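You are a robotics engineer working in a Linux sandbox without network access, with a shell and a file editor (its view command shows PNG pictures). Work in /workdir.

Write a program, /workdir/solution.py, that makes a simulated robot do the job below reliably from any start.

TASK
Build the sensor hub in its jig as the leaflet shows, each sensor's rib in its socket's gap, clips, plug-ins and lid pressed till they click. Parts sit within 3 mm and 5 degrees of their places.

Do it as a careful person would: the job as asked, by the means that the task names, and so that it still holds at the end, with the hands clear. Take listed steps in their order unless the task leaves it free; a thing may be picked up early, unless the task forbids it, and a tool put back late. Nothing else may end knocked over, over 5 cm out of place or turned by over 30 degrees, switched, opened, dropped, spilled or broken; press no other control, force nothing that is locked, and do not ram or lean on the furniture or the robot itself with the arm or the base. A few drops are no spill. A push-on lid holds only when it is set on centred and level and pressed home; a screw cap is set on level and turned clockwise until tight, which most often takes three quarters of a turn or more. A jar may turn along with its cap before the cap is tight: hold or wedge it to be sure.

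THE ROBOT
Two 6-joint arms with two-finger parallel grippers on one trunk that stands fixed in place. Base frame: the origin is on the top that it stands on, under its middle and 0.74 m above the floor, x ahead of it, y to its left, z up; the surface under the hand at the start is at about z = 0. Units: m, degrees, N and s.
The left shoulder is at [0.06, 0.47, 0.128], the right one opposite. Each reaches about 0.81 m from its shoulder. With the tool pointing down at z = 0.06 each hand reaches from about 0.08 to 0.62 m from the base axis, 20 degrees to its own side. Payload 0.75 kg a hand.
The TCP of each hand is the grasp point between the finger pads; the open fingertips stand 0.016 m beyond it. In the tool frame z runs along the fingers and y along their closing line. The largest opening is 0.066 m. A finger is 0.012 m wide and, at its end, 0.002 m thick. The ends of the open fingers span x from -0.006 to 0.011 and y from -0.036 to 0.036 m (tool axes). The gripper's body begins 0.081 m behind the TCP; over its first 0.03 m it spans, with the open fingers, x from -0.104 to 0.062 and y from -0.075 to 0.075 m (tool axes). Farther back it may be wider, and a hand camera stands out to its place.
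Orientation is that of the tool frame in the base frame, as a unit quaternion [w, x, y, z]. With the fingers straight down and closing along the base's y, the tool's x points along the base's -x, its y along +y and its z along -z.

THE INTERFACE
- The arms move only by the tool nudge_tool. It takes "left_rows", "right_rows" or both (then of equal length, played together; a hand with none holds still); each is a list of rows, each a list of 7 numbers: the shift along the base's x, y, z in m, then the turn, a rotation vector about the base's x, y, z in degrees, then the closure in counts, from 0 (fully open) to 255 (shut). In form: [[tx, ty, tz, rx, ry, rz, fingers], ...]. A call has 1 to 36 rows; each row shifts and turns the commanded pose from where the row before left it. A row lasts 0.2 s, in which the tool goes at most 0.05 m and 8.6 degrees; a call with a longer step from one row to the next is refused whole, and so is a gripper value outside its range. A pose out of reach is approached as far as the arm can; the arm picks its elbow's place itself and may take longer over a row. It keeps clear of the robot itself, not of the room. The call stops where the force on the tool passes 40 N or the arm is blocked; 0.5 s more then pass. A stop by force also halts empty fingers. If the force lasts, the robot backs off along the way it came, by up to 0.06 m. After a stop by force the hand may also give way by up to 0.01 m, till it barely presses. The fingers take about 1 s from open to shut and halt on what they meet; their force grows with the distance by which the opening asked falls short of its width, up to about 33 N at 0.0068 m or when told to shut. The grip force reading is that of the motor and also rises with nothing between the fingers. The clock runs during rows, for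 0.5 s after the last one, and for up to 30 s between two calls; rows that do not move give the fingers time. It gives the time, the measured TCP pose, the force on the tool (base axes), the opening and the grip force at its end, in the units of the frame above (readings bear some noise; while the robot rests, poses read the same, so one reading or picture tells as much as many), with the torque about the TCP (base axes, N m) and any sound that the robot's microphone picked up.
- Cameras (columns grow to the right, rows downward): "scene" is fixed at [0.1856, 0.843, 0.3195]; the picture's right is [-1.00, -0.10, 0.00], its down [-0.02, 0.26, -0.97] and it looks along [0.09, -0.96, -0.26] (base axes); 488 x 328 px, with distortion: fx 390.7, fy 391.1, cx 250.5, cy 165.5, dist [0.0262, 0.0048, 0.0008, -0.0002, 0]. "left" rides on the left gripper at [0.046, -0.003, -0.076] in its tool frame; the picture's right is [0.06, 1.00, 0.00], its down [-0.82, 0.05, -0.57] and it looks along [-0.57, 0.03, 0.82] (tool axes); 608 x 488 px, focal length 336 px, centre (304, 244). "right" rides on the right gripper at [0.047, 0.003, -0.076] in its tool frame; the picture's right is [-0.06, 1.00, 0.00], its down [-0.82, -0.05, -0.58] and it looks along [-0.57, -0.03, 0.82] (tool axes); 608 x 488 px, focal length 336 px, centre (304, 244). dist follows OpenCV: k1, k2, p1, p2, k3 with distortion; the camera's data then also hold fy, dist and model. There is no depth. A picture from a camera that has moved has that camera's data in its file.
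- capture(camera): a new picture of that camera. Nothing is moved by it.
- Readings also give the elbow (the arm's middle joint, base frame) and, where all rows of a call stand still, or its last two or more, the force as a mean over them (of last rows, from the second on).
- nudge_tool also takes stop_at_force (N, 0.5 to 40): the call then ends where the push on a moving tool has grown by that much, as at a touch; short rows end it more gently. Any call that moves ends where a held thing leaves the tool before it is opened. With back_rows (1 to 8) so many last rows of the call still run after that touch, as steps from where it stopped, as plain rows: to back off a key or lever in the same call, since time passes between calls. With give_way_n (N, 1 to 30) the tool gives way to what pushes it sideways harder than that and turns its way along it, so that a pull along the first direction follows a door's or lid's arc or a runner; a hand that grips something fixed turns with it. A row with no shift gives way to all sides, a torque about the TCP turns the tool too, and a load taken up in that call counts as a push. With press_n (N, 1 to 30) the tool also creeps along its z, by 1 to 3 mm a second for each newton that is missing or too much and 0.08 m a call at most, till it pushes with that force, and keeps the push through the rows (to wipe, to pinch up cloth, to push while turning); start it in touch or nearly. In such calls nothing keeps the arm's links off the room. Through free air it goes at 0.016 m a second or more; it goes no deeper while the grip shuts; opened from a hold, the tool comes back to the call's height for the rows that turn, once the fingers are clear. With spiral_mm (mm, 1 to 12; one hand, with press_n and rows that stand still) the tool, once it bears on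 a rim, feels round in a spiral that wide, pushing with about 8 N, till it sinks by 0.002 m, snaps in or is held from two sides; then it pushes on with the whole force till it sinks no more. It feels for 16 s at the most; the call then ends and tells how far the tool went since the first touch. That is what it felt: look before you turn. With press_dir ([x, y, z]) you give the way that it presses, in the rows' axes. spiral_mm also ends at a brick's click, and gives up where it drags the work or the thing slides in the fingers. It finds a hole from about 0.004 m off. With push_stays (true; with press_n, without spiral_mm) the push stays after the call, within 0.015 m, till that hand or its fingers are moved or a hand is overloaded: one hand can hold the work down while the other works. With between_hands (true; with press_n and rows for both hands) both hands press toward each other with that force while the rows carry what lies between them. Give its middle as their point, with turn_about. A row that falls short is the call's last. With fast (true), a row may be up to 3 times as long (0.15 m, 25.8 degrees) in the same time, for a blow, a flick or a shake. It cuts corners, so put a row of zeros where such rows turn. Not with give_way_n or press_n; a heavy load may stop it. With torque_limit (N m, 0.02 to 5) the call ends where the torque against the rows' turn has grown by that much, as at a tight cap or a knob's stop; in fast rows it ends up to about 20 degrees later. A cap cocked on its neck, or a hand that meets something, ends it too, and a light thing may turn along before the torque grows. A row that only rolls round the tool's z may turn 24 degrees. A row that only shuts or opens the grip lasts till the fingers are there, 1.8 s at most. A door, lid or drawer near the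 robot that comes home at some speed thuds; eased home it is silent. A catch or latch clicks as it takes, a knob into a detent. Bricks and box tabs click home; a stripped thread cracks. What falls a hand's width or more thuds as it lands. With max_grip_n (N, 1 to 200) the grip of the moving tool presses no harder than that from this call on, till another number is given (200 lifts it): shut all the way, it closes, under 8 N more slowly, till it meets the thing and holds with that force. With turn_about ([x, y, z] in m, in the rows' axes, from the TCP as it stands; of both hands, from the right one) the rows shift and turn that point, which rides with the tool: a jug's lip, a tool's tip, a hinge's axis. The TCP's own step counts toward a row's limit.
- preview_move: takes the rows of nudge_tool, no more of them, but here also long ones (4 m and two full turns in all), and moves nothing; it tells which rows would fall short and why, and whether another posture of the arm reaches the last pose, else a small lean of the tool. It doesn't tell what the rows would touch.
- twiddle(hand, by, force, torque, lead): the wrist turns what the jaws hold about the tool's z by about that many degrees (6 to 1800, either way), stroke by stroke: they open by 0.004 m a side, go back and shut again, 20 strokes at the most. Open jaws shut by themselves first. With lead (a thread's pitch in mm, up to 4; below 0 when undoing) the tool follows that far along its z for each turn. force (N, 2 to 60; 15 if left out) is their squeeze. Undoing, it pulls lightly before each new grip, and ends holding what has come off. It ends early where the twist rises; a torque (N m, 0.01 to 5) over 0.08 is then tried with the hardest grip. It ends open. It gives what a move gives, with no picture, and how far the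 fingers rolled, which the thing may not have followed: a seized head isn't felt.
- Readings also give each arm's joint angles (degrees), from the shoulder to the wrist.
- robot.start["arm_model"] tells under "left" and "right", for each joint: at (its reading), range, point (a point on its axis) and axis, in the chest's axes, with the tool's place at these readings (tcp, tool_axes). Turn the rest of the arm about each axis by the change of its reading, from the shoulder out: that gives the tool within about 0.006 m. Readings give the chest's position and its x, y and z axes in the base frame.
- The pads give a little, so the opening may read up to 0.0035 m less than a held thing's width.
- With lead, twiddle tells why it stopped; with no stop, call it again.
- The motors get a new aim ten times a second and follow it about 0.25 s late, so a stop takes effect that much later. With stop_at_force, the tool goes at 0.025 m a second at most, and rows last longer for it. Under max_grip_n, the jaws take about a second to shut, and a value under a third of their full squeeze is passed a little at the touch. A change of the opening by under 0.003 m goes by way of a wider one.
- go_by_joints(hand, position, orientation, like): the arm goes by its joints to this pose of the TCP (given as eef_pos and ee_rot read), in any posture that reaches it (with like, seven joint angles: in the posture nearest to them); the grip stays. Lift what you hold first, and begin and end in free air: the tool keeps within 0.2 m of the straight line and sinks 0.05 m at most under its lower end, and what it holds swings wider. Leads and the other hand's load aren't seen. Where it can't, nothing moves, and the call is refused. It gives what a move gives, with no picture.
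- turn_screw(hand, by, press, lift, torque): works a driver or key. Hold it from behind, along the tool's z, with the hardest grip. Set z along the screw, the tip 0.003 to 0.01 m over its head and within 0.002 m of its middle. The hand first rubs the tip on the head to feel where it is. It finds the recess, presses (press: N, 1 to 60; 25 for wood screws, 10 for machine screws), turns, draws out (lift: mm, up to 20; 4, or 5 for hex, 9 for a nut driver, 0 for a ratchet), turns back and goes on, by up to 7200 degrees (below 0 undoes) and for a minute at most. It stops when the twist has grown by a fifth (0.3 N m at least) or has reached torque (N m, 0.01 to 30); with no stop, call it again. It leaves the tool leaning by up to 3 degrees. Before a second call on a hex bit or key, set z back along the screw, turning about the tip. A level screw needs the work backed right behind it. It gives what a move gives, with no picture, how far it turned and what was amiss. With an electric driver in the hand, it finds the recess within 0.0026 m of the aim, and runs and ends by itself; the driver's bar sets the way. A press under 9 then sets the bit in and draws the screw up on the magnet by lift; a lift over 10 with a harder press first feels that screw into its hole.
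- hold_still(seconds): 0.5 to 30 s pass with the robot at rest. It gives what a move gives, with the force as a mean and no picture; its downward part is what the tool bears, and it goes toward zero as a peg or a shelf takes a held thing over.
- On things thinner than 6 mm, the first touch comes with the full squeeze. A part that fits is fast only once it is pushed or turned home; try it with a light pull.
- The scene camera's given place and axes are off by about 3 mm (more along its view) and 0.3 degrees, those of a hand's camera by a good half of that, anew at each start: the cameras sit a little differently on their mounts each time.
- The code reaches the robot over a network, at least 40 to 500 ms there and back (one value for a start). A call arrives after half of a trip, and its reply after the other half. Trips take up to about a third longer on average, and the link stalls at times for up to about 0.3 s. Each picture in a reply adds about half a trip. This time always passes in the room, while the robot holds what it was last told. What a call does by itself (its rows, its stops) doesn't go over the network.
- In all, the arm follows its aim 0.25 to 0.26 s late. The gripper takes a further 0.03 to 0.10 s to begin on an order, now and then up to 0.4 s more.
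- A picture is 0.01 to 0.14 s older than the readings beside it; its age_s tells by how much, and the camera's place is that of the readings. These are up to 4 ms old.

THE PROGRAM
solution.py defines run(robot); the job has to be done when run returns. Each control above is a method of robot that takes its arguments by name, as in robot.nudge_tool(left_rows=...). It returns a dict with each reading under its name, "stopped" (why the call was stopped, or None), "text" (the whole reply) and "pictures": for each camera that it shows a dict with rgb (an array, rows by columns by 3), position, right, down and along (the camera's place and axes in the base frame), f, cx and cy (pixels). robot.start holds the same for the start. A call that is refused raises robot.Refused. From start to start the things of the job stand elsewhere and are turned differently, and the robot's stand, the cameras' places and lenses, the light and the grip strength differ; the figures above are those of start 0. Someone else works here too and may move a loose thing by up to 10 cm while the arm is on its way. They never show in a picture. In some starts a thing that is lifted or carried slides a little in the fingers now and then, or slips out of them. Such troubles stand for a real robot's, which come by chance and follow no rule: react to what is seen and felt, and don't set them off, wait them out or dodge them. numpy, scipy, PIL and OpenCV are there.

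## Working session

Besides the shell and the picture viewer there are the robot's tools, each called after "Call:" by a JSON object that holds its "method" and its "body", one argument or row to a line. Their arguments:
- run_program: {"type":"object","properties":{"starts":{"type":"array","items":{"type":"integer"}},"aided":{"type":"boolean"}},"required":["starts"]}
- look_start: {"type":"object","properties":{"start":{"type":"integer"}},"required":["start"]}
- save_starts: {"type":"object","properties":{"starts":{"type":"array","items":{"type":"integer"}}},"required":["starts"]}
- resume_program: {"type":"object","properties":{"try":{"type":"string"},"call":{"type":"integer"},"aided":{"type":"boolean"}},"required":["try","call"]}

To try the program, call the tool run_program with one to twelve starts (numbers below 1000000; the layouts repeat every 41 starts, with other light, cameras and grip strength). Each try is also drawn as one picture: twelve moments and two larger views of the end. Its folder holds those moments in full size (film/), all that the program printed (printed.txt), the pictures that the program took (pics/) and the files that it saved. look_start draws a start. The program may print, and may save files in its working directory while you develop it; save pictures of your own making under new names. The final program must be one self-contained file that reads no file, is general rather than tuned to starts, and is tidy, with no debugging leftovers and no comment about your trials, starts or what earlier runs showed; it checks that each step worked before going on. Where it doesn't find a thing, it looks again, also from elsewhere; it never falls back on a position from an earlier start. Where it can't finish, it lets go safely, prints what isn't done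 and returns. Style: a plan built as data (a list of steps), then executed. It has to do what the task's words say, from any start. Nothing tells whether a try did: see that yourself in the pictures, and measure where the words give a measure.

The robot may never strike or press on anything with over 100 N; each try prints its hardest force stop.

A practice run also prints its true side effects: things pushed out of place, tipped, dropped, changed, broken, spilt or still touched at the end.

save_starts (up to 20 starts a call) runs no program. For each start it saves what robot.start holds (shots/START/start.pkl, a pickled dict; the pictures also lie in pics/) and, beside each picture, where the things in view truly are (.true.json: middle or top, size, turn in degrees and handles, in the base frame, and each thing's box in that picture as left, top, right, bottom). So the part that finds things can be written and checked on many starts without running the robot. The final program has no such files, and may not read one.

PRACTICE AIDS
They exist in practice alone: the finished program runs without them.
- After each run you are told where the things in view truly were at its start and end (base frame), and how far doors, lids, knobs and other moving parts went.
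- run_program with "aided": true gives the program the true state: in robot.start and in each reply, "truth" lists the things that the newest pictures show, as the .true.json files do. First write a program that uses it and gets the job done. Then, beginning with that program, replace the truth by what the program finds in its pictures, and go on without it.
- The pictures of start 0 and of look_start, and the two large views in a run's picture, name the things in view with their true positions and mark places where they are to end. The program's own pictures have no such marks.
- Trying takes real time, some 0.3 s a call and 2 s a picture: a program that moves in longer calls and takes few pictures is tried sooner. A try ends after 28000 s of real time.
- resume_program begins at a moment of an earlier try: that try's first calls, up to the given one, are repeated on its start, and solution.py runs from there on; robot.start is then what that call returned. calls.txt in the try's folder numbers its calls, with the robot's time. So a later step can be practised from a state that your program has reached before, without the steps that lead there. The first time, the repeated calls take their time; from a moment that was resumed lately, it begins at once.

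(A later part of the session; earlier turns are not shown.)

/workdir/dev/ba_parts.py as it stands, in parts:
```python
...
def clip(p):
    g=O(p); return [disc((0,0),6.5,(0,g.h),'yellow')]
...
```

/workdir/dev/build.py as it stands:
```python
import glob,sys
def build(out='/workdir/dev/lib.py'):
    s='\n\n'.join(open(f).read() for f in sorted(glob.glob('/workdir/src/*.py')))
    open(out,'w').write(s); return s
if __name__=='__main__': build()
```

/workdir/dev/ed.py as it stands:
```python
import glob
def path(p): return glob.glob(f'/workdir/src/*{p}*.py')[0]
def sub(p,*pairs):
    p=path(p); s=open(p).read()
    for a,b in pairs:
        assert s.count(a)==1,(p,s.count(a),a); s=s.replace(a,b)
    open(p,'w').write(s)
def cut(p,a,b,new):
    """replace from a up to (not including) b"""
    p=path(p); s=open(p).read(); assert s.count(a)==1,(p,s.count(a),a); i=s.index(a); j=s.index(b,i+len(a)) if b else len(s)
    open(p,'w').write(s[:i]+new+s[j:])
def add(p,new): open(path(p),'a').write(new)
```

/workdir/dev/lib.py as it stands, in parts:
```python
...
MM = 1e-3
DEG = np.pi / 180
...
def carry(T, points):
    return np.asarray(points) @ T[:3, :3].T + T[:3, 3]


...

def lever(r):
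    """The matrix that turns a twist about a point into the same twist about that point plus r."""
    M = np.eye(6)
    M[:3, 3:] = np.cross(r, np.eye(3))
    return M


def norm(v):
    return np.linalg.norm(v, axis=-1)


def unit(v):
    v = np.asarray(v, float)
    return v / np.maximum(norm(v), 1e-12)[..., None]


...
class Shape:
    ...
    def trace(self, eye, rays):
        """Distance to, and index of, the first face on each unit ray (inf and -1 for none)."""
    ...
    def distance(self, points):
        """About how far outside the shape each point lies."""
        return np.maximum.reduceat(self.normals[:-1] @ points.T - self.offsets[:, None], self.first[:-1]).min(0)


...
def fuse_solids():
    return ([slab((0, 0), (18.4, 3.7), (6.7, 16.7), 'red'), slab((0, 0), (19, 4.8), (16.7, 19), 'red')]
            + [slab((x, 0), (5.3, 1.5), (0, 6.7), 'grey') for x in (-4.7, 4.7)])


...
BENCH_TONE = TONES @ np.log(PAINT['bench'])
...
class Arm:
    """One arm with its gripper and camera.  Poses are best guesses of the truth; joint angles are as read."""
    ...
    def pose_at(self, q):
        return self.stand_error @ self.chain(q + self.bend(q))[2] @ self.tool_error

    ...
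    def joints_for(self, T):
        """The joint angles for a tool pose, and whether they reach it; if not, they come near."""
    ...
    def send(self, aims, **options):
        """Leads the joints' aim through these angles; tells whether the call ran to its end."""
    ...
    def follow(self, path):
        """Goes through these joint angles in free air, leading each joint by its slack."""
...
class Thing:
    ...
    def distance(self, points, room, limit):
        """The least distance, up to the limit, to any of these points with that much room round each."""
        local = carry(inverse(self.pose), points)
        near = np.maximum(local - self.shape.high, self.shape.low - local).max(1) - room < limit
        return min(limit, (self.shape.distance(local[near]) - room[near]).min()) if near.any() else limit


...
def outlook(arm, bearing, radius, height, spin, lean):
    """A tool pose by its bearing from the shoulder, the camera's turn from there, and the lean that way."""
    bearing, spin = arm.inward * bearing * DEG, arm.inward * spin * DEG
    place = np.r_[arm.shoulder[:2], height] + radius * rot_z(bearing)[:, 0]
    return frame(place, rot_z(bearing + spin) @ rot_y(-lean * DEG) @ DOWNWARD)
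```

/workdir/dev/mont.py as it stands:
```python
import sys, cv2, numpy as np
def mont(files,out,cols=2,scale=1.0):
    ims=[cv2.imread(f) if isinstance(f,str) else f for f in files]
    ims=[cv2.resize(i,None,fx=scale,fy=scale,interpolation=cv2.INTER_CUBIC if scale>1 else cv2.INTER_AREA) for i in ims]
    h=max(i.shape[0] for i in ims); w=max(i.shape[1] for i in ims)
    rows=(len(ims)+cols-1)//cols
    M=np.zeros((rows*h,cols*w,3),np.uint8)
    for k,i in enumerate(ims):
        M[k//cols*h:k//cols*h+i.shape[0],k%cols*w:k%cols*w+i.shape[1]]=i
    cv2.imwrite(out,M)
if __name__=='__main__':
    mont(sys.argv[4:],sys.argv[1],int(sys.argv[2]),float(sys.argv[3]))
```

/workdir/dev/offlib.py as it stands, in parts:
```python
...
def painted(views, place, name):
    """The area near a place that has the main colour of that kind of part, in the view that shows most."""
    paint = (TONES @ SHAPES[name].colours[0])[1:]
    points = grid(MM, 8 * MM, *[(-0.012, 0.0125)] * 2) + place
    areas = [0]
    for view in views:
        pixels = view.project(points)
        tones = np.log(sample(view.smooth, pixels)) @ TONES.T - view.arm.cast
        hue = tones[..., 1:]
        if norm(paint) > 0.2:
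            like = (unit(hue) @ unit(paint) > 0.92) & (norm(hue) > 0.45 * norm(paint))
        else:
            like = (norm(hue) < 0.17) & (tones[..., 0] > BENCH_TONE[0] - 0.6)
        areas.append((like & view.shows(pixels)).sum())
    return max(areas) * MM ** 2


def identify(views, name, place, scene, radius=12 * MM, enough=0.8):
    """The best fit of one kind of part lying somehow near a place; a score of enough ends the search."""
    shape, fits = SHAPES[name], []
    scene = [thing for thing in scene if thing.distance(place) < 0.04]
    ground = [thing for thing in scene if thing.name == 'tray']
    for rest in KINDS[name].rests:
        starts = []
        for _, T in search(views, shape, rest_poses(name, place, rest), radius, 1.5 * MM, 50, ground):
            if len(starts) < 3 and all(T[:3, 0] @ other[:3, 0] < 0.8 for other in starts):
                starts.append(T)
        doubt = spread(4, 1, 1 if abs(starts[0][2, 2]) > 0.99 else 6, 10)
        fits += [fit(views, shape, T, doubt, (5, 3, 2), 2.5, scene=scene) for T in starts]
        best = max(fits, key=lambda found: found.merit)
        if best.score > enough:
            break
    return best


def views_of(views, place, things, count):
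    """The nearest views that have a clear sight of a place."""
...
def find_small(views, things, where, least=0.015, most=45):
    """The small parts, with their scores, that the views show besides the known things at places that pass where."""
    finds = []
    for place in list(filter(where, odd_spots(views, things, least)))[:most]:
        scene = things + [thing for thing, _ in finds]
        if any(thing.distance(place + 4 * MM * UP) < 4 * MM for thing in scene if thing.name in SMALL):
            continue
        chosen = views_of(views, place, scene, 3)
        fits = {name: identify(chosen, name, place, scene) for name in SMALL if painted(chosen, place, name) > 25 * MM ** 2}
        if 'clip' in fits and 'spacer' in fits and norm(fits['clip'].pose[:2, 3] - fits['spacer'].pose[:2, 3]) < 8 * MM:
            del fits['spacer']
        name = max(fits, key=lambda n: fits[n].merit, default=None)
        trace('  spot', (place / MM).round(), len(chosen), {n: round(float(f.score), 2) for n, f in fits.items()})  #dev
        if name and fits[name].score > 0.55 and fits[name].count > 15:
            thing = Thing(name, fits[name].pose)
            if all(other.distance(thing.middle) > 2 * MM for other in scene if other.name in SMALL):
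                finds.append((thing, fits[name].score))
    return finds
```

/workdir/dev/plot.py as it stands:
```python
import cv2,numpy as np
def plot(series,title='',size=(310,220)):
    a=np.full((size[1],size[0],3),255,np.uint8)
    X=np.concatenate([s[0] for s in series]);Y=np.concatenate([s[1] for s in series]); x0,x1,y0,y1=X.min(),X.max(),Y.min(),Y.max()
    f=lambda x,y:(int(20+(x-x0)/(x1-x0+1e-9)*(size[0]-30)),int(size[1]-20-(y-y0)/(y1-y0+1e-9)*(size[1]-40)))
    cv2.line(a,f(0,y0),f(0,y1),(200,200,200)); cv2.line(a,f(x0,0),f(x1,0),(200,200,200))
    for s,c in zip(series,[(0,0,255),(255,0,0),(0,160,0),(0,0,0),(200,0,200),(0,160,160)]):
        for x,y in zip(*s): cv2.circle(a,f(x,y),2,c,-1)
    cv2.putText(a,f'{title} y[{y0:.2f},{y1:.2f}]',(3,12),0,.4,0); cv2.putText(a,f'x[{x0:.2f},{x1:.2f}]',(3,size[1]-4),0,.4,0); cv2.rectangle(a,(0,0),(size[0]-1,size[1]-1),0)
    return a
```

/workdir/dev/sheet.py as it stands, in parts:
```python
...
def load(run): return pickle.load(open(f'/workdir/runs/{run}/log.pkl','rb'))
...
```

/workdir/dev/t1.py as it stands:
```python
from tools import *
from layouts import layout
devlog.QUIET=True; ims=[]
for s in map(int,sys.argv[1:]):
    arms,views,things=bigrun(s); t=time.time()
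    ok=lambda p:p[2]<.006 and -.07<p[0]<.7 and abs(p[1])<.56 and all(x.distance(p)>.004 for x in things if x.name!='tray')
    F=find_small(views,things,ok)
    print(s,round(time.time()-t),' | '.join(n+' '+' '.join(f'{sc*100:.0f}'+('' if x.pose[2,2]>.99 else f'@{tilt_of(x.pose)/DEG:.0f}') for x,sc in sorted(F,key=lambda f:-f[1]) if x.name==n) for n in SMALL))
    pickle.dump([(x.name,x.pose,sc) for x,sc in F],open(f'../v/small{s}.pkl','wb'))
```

View /workdir/v/a.png

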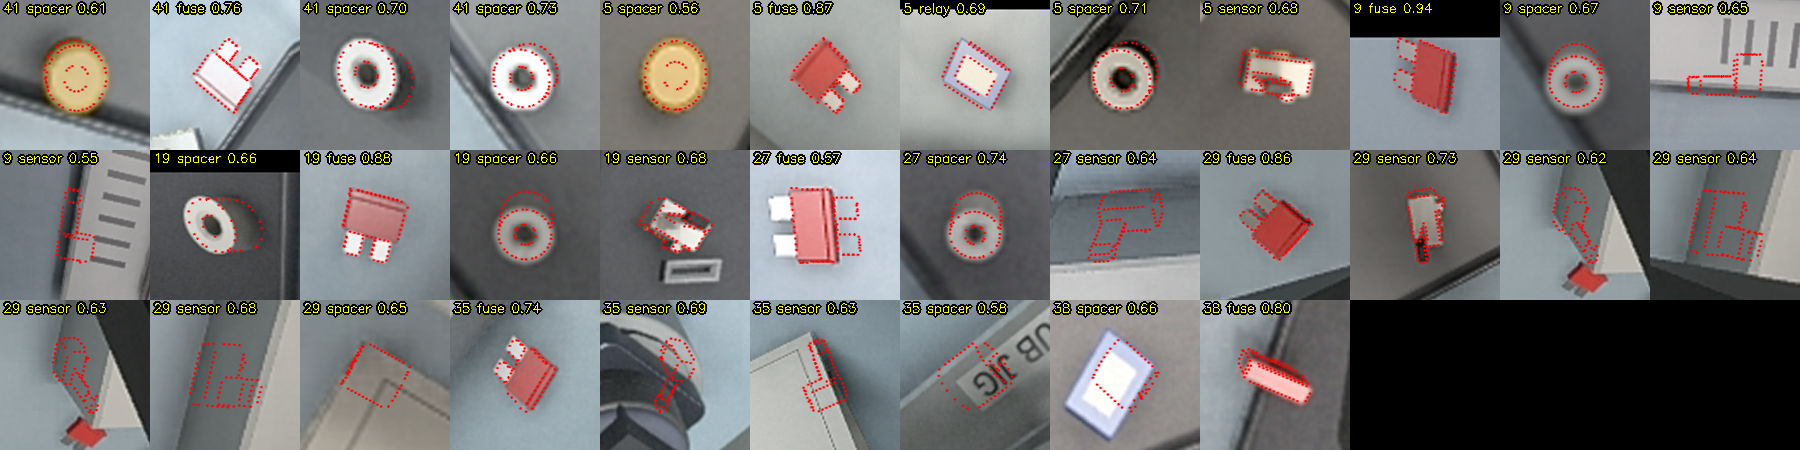

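```bash
cd /workdir/dev; python3 - <<'EOF'
from ed import *
sub('models',("(0, 6.7), 'grey')","(0, 6.7), 'alloy')"))
sub('find',("len(starts) < 3 and all(T[:3, 0] @ other[:3, 0] < 0.8 for other in starts)","len(starts) < 4 and all(angle_between(T, other) > 55 * DEG for other in starts)"),
("(norm(hue) > 0.45 * norm(paint))","(norm(hue) > 0.3 + max(0, BENCH_TONE[1:] @ unit(paint)))"),
("""        chosen = views_of(views, place, scene, 3)
        fits = {name: identify(chosen, name, place, scene) for name in SMALL if painted(chosen, place, name) > 25 * MM ** 2}
""","""        chosen = views_of(views, place, scene, 7)
        names = [name for name in SMALL if painted(chosen, place, name) > 25 * MM ** 2]
        fits = {name: identify(chosen[:4], name, place, scene) for name in names}
"""),
("            if all(other.distance(thing.middle) > 2 * MM for other in scene if other.name in SMALL):",
 "            inside = carry(thing.pose, 0.7 * thing.shape.probes + 0.3 * thing.shape.middle)\n            if all(other.distance(inside) > -1 * MM for other in scene):"))
sub('head',("def lever(r)",'''def angle_between(A, B):
    return np.arccos(np.clip(((A[:3, :3] * B[:3, :3]).sum() - 1) / 2, -1, 1))


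def lever(r)'''))
EOF
(python3 t1.py 41 5 9 19 27 29 35 38 > /tmp/o1 2>&1 &) ; python3 build.py
cat > ../solution.py <<'EOF'
import sys; sys.path.insert(0,'/workdir/dev')
from lib import *
import pickle, devlog
def swing(arm,T):
    q,ok=arm.joints_for(T); A=arm.pose; B=arm.pose_at(q); d=q-arm.q
    n=int(max(norm(B[:3,3]-A[:3,3])/.03,norm(d)/(8*DEG)))+2; path=[]
    for t in np.arange(1,n+1)/n:
        P=arm.pose_at(arm.q+t*d); P[2,3]=A[2,3]+t*(B[2,3]-A[2,3]); path.append(arm.joints_for(P)[0])
    arm.follow(path)
def run(robot):
    pickle.dump(robot.start,open('start.pkl','wb')); rng=np.random.default_rng(devlog.START); D=[]
    arm=Arm(robot,'left' if devlog.START%2 else 'right')
    for r in (.52,.42):
        swing(arm,outlook(arm,0,r,.07,30,0)); qs=[arm.q]
        for k in range(4): arm.send([arm.aim]); qs.append(arm.q)
        trace('after swing',(np.array(qs)-qs[-1])/DEG)
        q0=arm.aim
        for k in range(70):
            a=q0+.7*(arm.aim-q0)+rng.normal(size=6)*np.array([.25,.8,.6,.3,.3,.8])*DEG*rng.choice([.3,1,1.5])
            arm.send([a]); q1=arm.q; f=arm.force; arm.send([a]); D.append((r,a,q1,arm.q,f))
    pickle.dump(D,open('steps.pkl','wb'))
EOF
```

```text
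(no output)
```

Call:
{"method": "run_program", "body": {
  "starts": [9,50]
}}

```text
start 9: the program ran to its end; ended at 244 s after 290 calls; force stops 0; side effects: none; picture: runs/009_start9/film.png
truly, at the start (base frame, m): hub board middle [0.411, 0.046, 0.012], turned -110.0 degrees; white spacer middle [0.3, 0.296, 0.011], turned -6.0 degrees; white spacer middle [0.078, 0.255, 0.007], turned -137.0 degrees; yellow board clip middle [0.362, 0.228, 0.007], turned -122.0 degrees; flex sensor middle [0.234, -0.246, 0.022], turned 5.0 degrees; flex sensor middle [0.019, -0.259, 0.018], turned -80.0 degrees; flex sensor middle [0.053, -0.181, 0.018], turned -79.0 degrees; blue relay middle [0.228, -0.213, 0.016], turned -10.0 degrees; blue relay middle [0.432, -0.113, 0.012], turned -105.0 degrees; red fuse middle [0.397, -0.204, 0.002], turned -151.0 degrees; hub lid middle [0.396, -0.377, 0.033], turned -90.0 degrees; spacer tray middle [0.24, 0.215, 0.005], turned -90.0 degrees; hub base middle [0.245, -0.05, 0.023], turned -90.0 degrees; plug-in tray middle [0.24, -0.315, 0.005], turned -90.0 degrees; hub leaflet middle [0.595, -0.084, 0.133], turned -91.0 degrees
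truly, at the end (base frame, m): hub board middle [0.411, 0.046, 0.012], turned -110.0 degrees; white spacer middle [0.3, 0.296, 0.011], turned -6.0 degrees; white spacer middle [0.078, 0.255, 0.007], turned -137.0 degrees; yellow board clip middle [0.362, 0.228, 0.007], turned -122.0 degrees; flex sensor middle [0.234, -0.246, 0.022], turned 5.0 degrees; flex sensor middle [0.019, -0.259, 0.018], turned -80.0 degrees; flex sensor middle [0.053, -0.181, 0.018], turned -79.0 degrees; blue relay middle [0.228, -0.213, 0.016], turned -10.0 degrees; blue relay middle [0.432, -0.113, 0.012], turned -105.0 degrees; red fuse middle [0.397, -0.204, 0.002], turned -151.0 degrees; hub lid middle [0.396, -0.377, 0.033], turned -90.0 degrees; plug-in tray middle [0.24, -0.315, 0.005], turned -90.0 degrees; hub leaflet middle [0.595, -0.084, 0.133], turned -91.0 degrees; hub base middle [0.245, -0.05, 0.023], turned -90.0 degrees; spacer tray middle [0.24, 0.215, 0.005], turned -90.0 degrees

start 50: the program ran to its end; ended at 269 s after 290 calls; force stops 0; side effects: none; picture: runs/009_start50/film.png
truly, at the start (base frame, m): hub board middle [0.411, 0.046, 0.012], turned -110.0 degrees; white spacer middle [0.106, -0.002, 0.007], turned 169.0 degrees; white spacer middle [0.3, 0.296, 0.011], turned -6.0 degrees; white spacer middle [0.078, 0.255, 0.007], turned -137.0 degrees; white spacer middle [0.144, -0.097, 0.006], turned 95.0 degrees; yellow board clip middle [0.128, 0.324, 0.007], turned -48.0 degrees; yellow board clip middle [0.362, 0.228, 0.007], turned -122.0 degrees; flex sensor middle [0.219, -0.492, 0.018], turned 138.0 degrees; flex sensor middle [0.234, -0.246, 0.022], turned 5.0 degrees; flex sensor middle [0.019, -0.259, 0.018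], turned -80.0 degrees; flex sensor middle [0.053, -0.181, 0.018], turned -79.0 degrees; blue relay middle [0.228, -0.213, 0.016], turned -10.0 degrees; blue relay middle [0.432, -0.113, 0.012], turned -105.0 degrees; red fuse middle [0.397, -0.204, 0.002], turned -151.0 degrees; hub lid middle [0.396, -0.377, 0.033], turned -90.0 degrees; spacer tray middle [0.24, 0.215, 0.005], turned -90.0 degrees
truly, at the end (base frame, m): hub board middle [0.411, 0.046, 0.012], turned -110.0 degrees; white spacer middle [0.106, -0.002, 0.007], turned 169.0 degrees; white spacer middle [0.3, 0.296, 0.011], turned -6.0 degrees; white spacer middle [0.078, 0.255, 0.007], turned -137.0 degrees; white spacer middle [0.144, -0.097, 0.006], turned 95.0 degrees; yellow board clip middle [0.128, 0.324, 0.007], turned -48.0 degrees; yellow board clip middle [0.362, 0.228, 0.007], turned -122.0 degrees; flex sensor middle [0.219, -0.492, 0.018], turned 138.0 degrees; flex sensor middle [0.234, -0.246, 0.022], turned 5.0 degrees; flex sensor middle [0.019, -0.259, 0.018], turned -80.0 degrees; flex sensor middle [0.053, -0.181, 0.018], turned -79.0 degrees; blue relay middle [0.228, -0.213, 0.016], turned -10.0 degrees; blue relay middle [0.432, -0.113, 0.012], turned -105.0 degrees; hub lid middle [0.39, -0.376, 0.033], turned -92.0 degrees; spacer tray middle [0.24, 0.215, 0.005], turned -90.0 degrees; hub base middle [0.245, -0.05, 0.023], turned -90.0 degrees
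```

```bash
cd /workdir/dev; cat /tmp/o1; grep -h -A3 "after swing" ../runs/009*/log.txt; cat > t.py <<'EOF'
import pickle,glob,numpy as np
from plot import plot
from mont import mont
np.set_printoptions(suppress=True,precision=3)
ims=[]
for f in sorted(glob.glob('../runs/009*/steps.pkl')):
    D=pickle.load(open(f,'rb')); S=[[] for _ in range(6)]
    for r in (.52,.42):
        a,q1,q2=[np.degrees([d[k] for d in D if d[0]==r]) for k in (1,2,3)]
        print('late',(q2-q1).std(0))
        for j in range(6): off=(a-q2)[:,j].mean(); S[j].append((a[1:,j]-q2[:-1,j]-off,(a-q2)[1:,j]-off))
    ims+=[plot(s,str(j),(300,240)) for j,s in enumerate(S)]
mont(ims,'../v/a.png',6)
EOF
python3 t.py
```

```text
after swing [[-0.   -0.05  0.12 -0.   -0.01  0.  ]
 [-0.   -0.04  0.1  -0.   -0.03  0.  ]
 [-0.   -0.02  0.05 -0.   -0.    0.  ]
 [-0.    0.    0.01 -0.    0.01  0.  ]
--
after swing [[-0.05  0.1  -0.15  0.08  0.07  0.  ]
 [-0.01  0.08 -0.12 -0.01  0.05  0.  ]
 [-0.01  0.07 -0.11 -0.01  0.07  0.  ]
 [-0.    0.02 -0.01 -0.   -0.02  0.  ]
--
after swing [[-0.01 -0.12  0.11  0.1  -0.28 -0.1 ]
 [ 0.01 -0.03  0.06  0.   -0.02  0.  ]
 [ 0.01 -0.03  0.05  0.   -0.03  0.  ]
 [ 0.   -0.01  0.01  0.    0.01  0.  ]
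--
after swing [[ 0.04  0.06 -0.05 -0.08 -0.02  0.  ]
 [ 0.04  0.05 -0.04 -0.08 -0.01  0.  ]
 [ 0.    0.04 -0.04  0.   -0.    0.  ]
 [ 0.    0.01 -0.01  0.   -0.01  0.  ]
late [0.019 0.071 0.082 0.037 0.094 0.057]
late [0.021 0.054 0.101 0.055 0.101 0.045]
late [0.031 0.036 0.061 0.048 0.059 0.067]
late [0.046 0.057 0.063 0.064 0.072 0.072]
```

View /workdir/v/a.png

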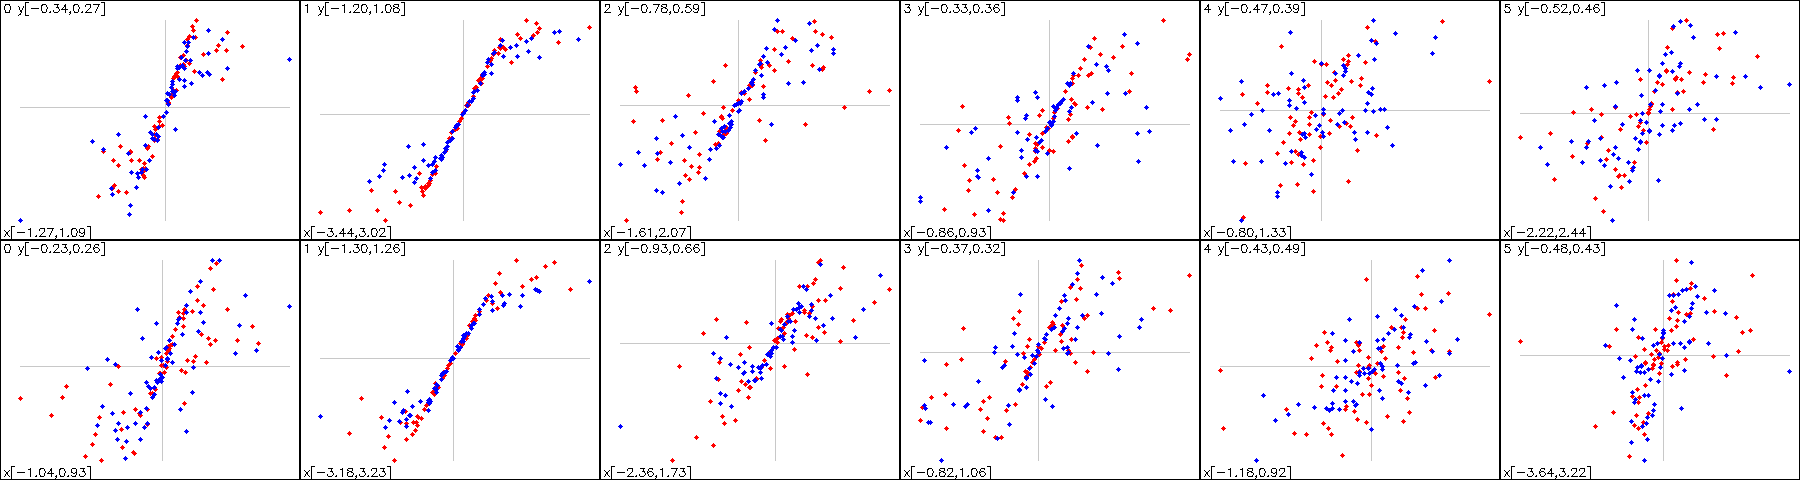

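```bash
cd /workdir/dev; cat /tmp/o1; cat > t.py <<'EOF'
import pickle,glob,numpy as np
from plot import plot
from mont import mont
np.set_printoptions(suppress=True,precision=2,linewidth=150)
ims=[]
for f in sorted(glob.glob('../runs/009*/steps.pkl')):
    D=pickle.load(open(f,'rb')); a,q1,q2=[np.degrees([d[k] for d in D]) for k in (1,2,3)]
    dq=np.diff(q2,axis=0,prepend=q2[:1]); t=np.arange(len(a))
    for j in range(6):
        ims.append(plot([(t[m],(a-q2)[m,j]) for m in (dq[:,j]>.12,dq[:,j]<-.12,abs(dq[:,j])<=.12)],str(j),(300,240)))
mont(ims,'../v/a.png',6)
EOF
python3 t.py; sed -n 20,26p ../runs/009_start9/calls.txt | cut -c1-300
```

```text
20 19.7 s nudge_tool
21 20.6 s nudge_tool
22 21.4 s nudge_tool
23 22.2 s nudge_tool
24 23.0 s nudge_tool
25 23.8 s nudge_tool
26 24.6 s nudge_tool
```

View /workdir/v/a.png

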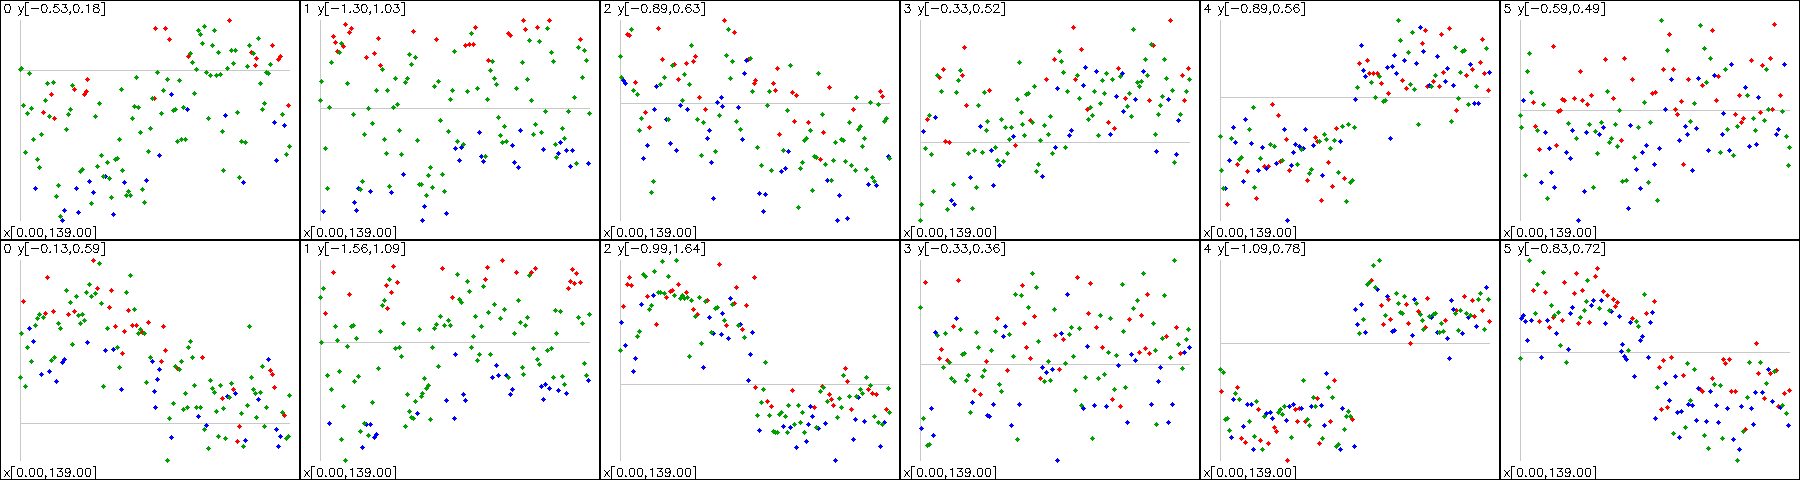

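```bash
cd /workdir/dev; cat /tmp/o1; cat > t.py <<'EOF'
import pickle,glob,numpy as np
from scipy.ndimage import uniform_filter1d as uf
np.set_printoptions(suppress=True,precision=2,linewidth=190)
for f in sorted(glob.glob('../runs/009*/steps.pkl'))[1:]:
    D=pickle.load(open(f,'rb')); X=[];Y=[]
    for r in (.52,.42):
        a,q1,q2=[np.degrees([d[k] for d in D if d[0]==r]) for k in (1,2,3)]
        e=a-q2; e=e-uf(e,15,axis=0); X.append(np.c_[e[1:],np.diff(a,axis=0),e[:-1]]); Y.append(e[1:])
    X=np.concatenate(X);Y=np.concatenate(Y)
    for j in range(6):
        A=X.copy(); A[:,j]=0; c=np.linalg.lstsq(A,Y[:,j],rcond=None)[0]; print(j,c[:6],c[6:12],c[12:],Y[:,j].std().round(2),(Y[:,j]-A@c).std().round(2))
    for k in range(20,36): print(a[k]-a[k-1],q2[k]-q2[k-1],q2[k]-q1[k])
EOF
python3 t.py
```

```text
0 [ 0.   -0.    0.   -0.2   0.03  0.15] [ 0.23 -0.01 -0.01  0.04 -0.   -0.02] [ 0.28 -0.01 -0.02  0.11  0.02  0.03] 0.1 0.06
1 [-0.    0.   -0.04 -0.33  0.16  0.13] [-0.04  0.5   0.   -0.03  0.02  0.02] [-0.33  0.56  0.03 -0.4   0.05  0.22] 0.56 0.19
2 [ 0.   -0.01  0.    0.05 -0.71  0.03] [ 0.04 -0.03  0.33  0.    0.13 -0.  ] [ 0.13 -0.07  0.26  0.22  0.14 -0.  ] 0.28 0.12
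3 [-0.35 -0.07  0.02 -0.    0.04 -0.06] [ 0.05  0.03 -0.02  0.25  0.02  0.02] [0.08 0.04 0.   0.12 0.12 0.05] 0.13 0.09
4 [ 0.07  0.05 -0.52  0.06 -0.   -0.09] [-0.01 -0.02  0.18 -0.    0.22 -0.01] [ 0.07 -0.06  0.09  0.11  0.16  0.04] 0.16 0.1
5 [ 0.62  0.06  0.04 -0.14 -0.14 -0.  ] [-0.14 -0.02  0.03 -0.   -0.02  0.1 ] [-0.03 -0.03  0.05 -0.15  0.04 -0.09] 0.17 0.13
[-0.13  0.98 -0.49 -0.49 -0.12  0.37] [-0.02  0.02 -0.03 -0.61 -0.13  0.1 ] [-0.02  0.01 -0.01 -0.01 -0.01  0.  ]
[-0.09 -1.5  -0.48  0.46  0.35 -0.99] [-0.02 -0.69 -0.18  0.19  0.01 -0.6 ] [-0.02 -0.06 -0.02  0.09  0.01  0.  ]
[-0.2  -0.36  0.58 -0.16 -0.1  -0.35] [-0.17 -0.23  0.02  0.01 -0.02 -0.6 ] [-0.   -0.02  0.02  0.   -0.02  0.  ]
[ 0.03  0.74 -0.26  0.22  0.    0.59] [ 0.   -0.02 -0.03 -0.    0.09  0.6 ] [ 0.   -0.01 -0.   -0.    0.    0.2 ]
[ 0.96  3.02  0.18  0.08 -0.06  1.09] [ 0.78  2.26  0.04  0.19 -0.05  1.1 ] [-0.    0.08 -0.01 -0.    0.    0.  ]
[-0.31 -0.64 -0.27 -0.07  0.14 -0.44] [-0.05  0.02 -0.01  0.02 -0.02 -0.1 ] [ 0.   -0.01 -0.    0.    0.01  0.  ]
[-0.33 -1.11 -0.47 -0.43  0.33 -0.1 ] [-0.34 -0.24 -0.35 -0.32  0.41 -0.2 ] [-0.01 -0.02 -0.04 -0.    0.01  0.  ]
[-0.17 -0.05 -0.14  0.19 -0.01 -0.2 ] [-0.08 -0.03 -0.37  0.01  0.17  0.  ] [-0.01 -0.02 -0.07 -0.    0.03  0.  ]
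[ 0.23 -0.72 -0.56  0.21  0.11  0.24] [-0.01 -0.48 -0.8   0.09  0.29 -0.2 ] [ 0.   -0.02 -0.04 -0.    0.03  0.  ]
[-0.09 -0.26 -0.99 -0.06 -0.36  0.5 ] [-0.06 -0.33 -0.86  0.21 -0.43  0.4 ] [-0.01 -0.06 -0.06 -0.   -0.12  0.1 ]
[-0.12  0.71  0.71  0.03  0.02 -0.15] [-0.11 -0.02  0.6  -0.   -0.32 -0.1 ] [-0.01 -0.01  0.01 -0.    0.01  0.  ]
[-0.13  1.17 -0.25  0.09 -0.06 -0.76] [-0.06  0.36  0.   -0.02 -0.02 -0.6 ] [-0.03  0.28  0.   -0.01 -0.03  0.  ]
[-0.06 -0.32 -0.25 -0.22  0.12 -0.43] [ 0.03  0.04 -0.24 -0.19  0.2  -0.3 ] [ 0.    0.   -0.02 -0.   -0.02  0.  ]
[ 0.15 -0.35  0.6   0.15  0.    0.18] [-0.03 -0.05  0.11  0.29  0.03 -0.1 ] [-0.03 -0.06  0.09  0.29  0.02 -0.1 ]
[ 0.18 -0.56  0.3   0.43 -0.09 -0.51] [ 0.22  0.03  0.24  0.01 -0.03 -0.1 ] [ 0.01 -0.01  0.01  0.    0.01  0.  ]
[-0.04 -0.15  0.09 -0.06 -0.12  0.91] [-0.   -0.06  0.11  0.1  -0.04  0.3 ] [-0.   -0.04  0.04  0.   -0.02  0.  ]
```

```bash
cd /workdir && cat /tmp/o1; ls; ls src dev; wc -l src/*.py
```

```text
dev
pics
runs
shots
solution.py
src
start0
v
dev:
__pycache__
ba_board.py
ba_finger.py
ba_jig.py
ba_jig2.py
ba_parts.py
base0.py
base1.py
build.py
devlog.py
ed.py
hand.py
hyst.py
kin.py
kin_data.pkl
kinfit.py
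kinfit2.py
layouts.py
lib.py
mont.py
offlib.py
plot.py
rough.py
sheet.py
stiff.py
t.py
t1.py
t2.py
tools.py

src:
00_head.py
10_solids.py
20_models.py
30_view.py
40_arm.py
50_bench.py
55_calibrate.py
60_find.py
  119 src/00_head.py
  139 src/10_solids.py
  144 src/20_models.py
  204 src/30_view.py
  168 src/40_arm.py
   30 src/50_bench.py
   84 src/55_calibrate.py
  197 src/60_find.py
 1085 total
```

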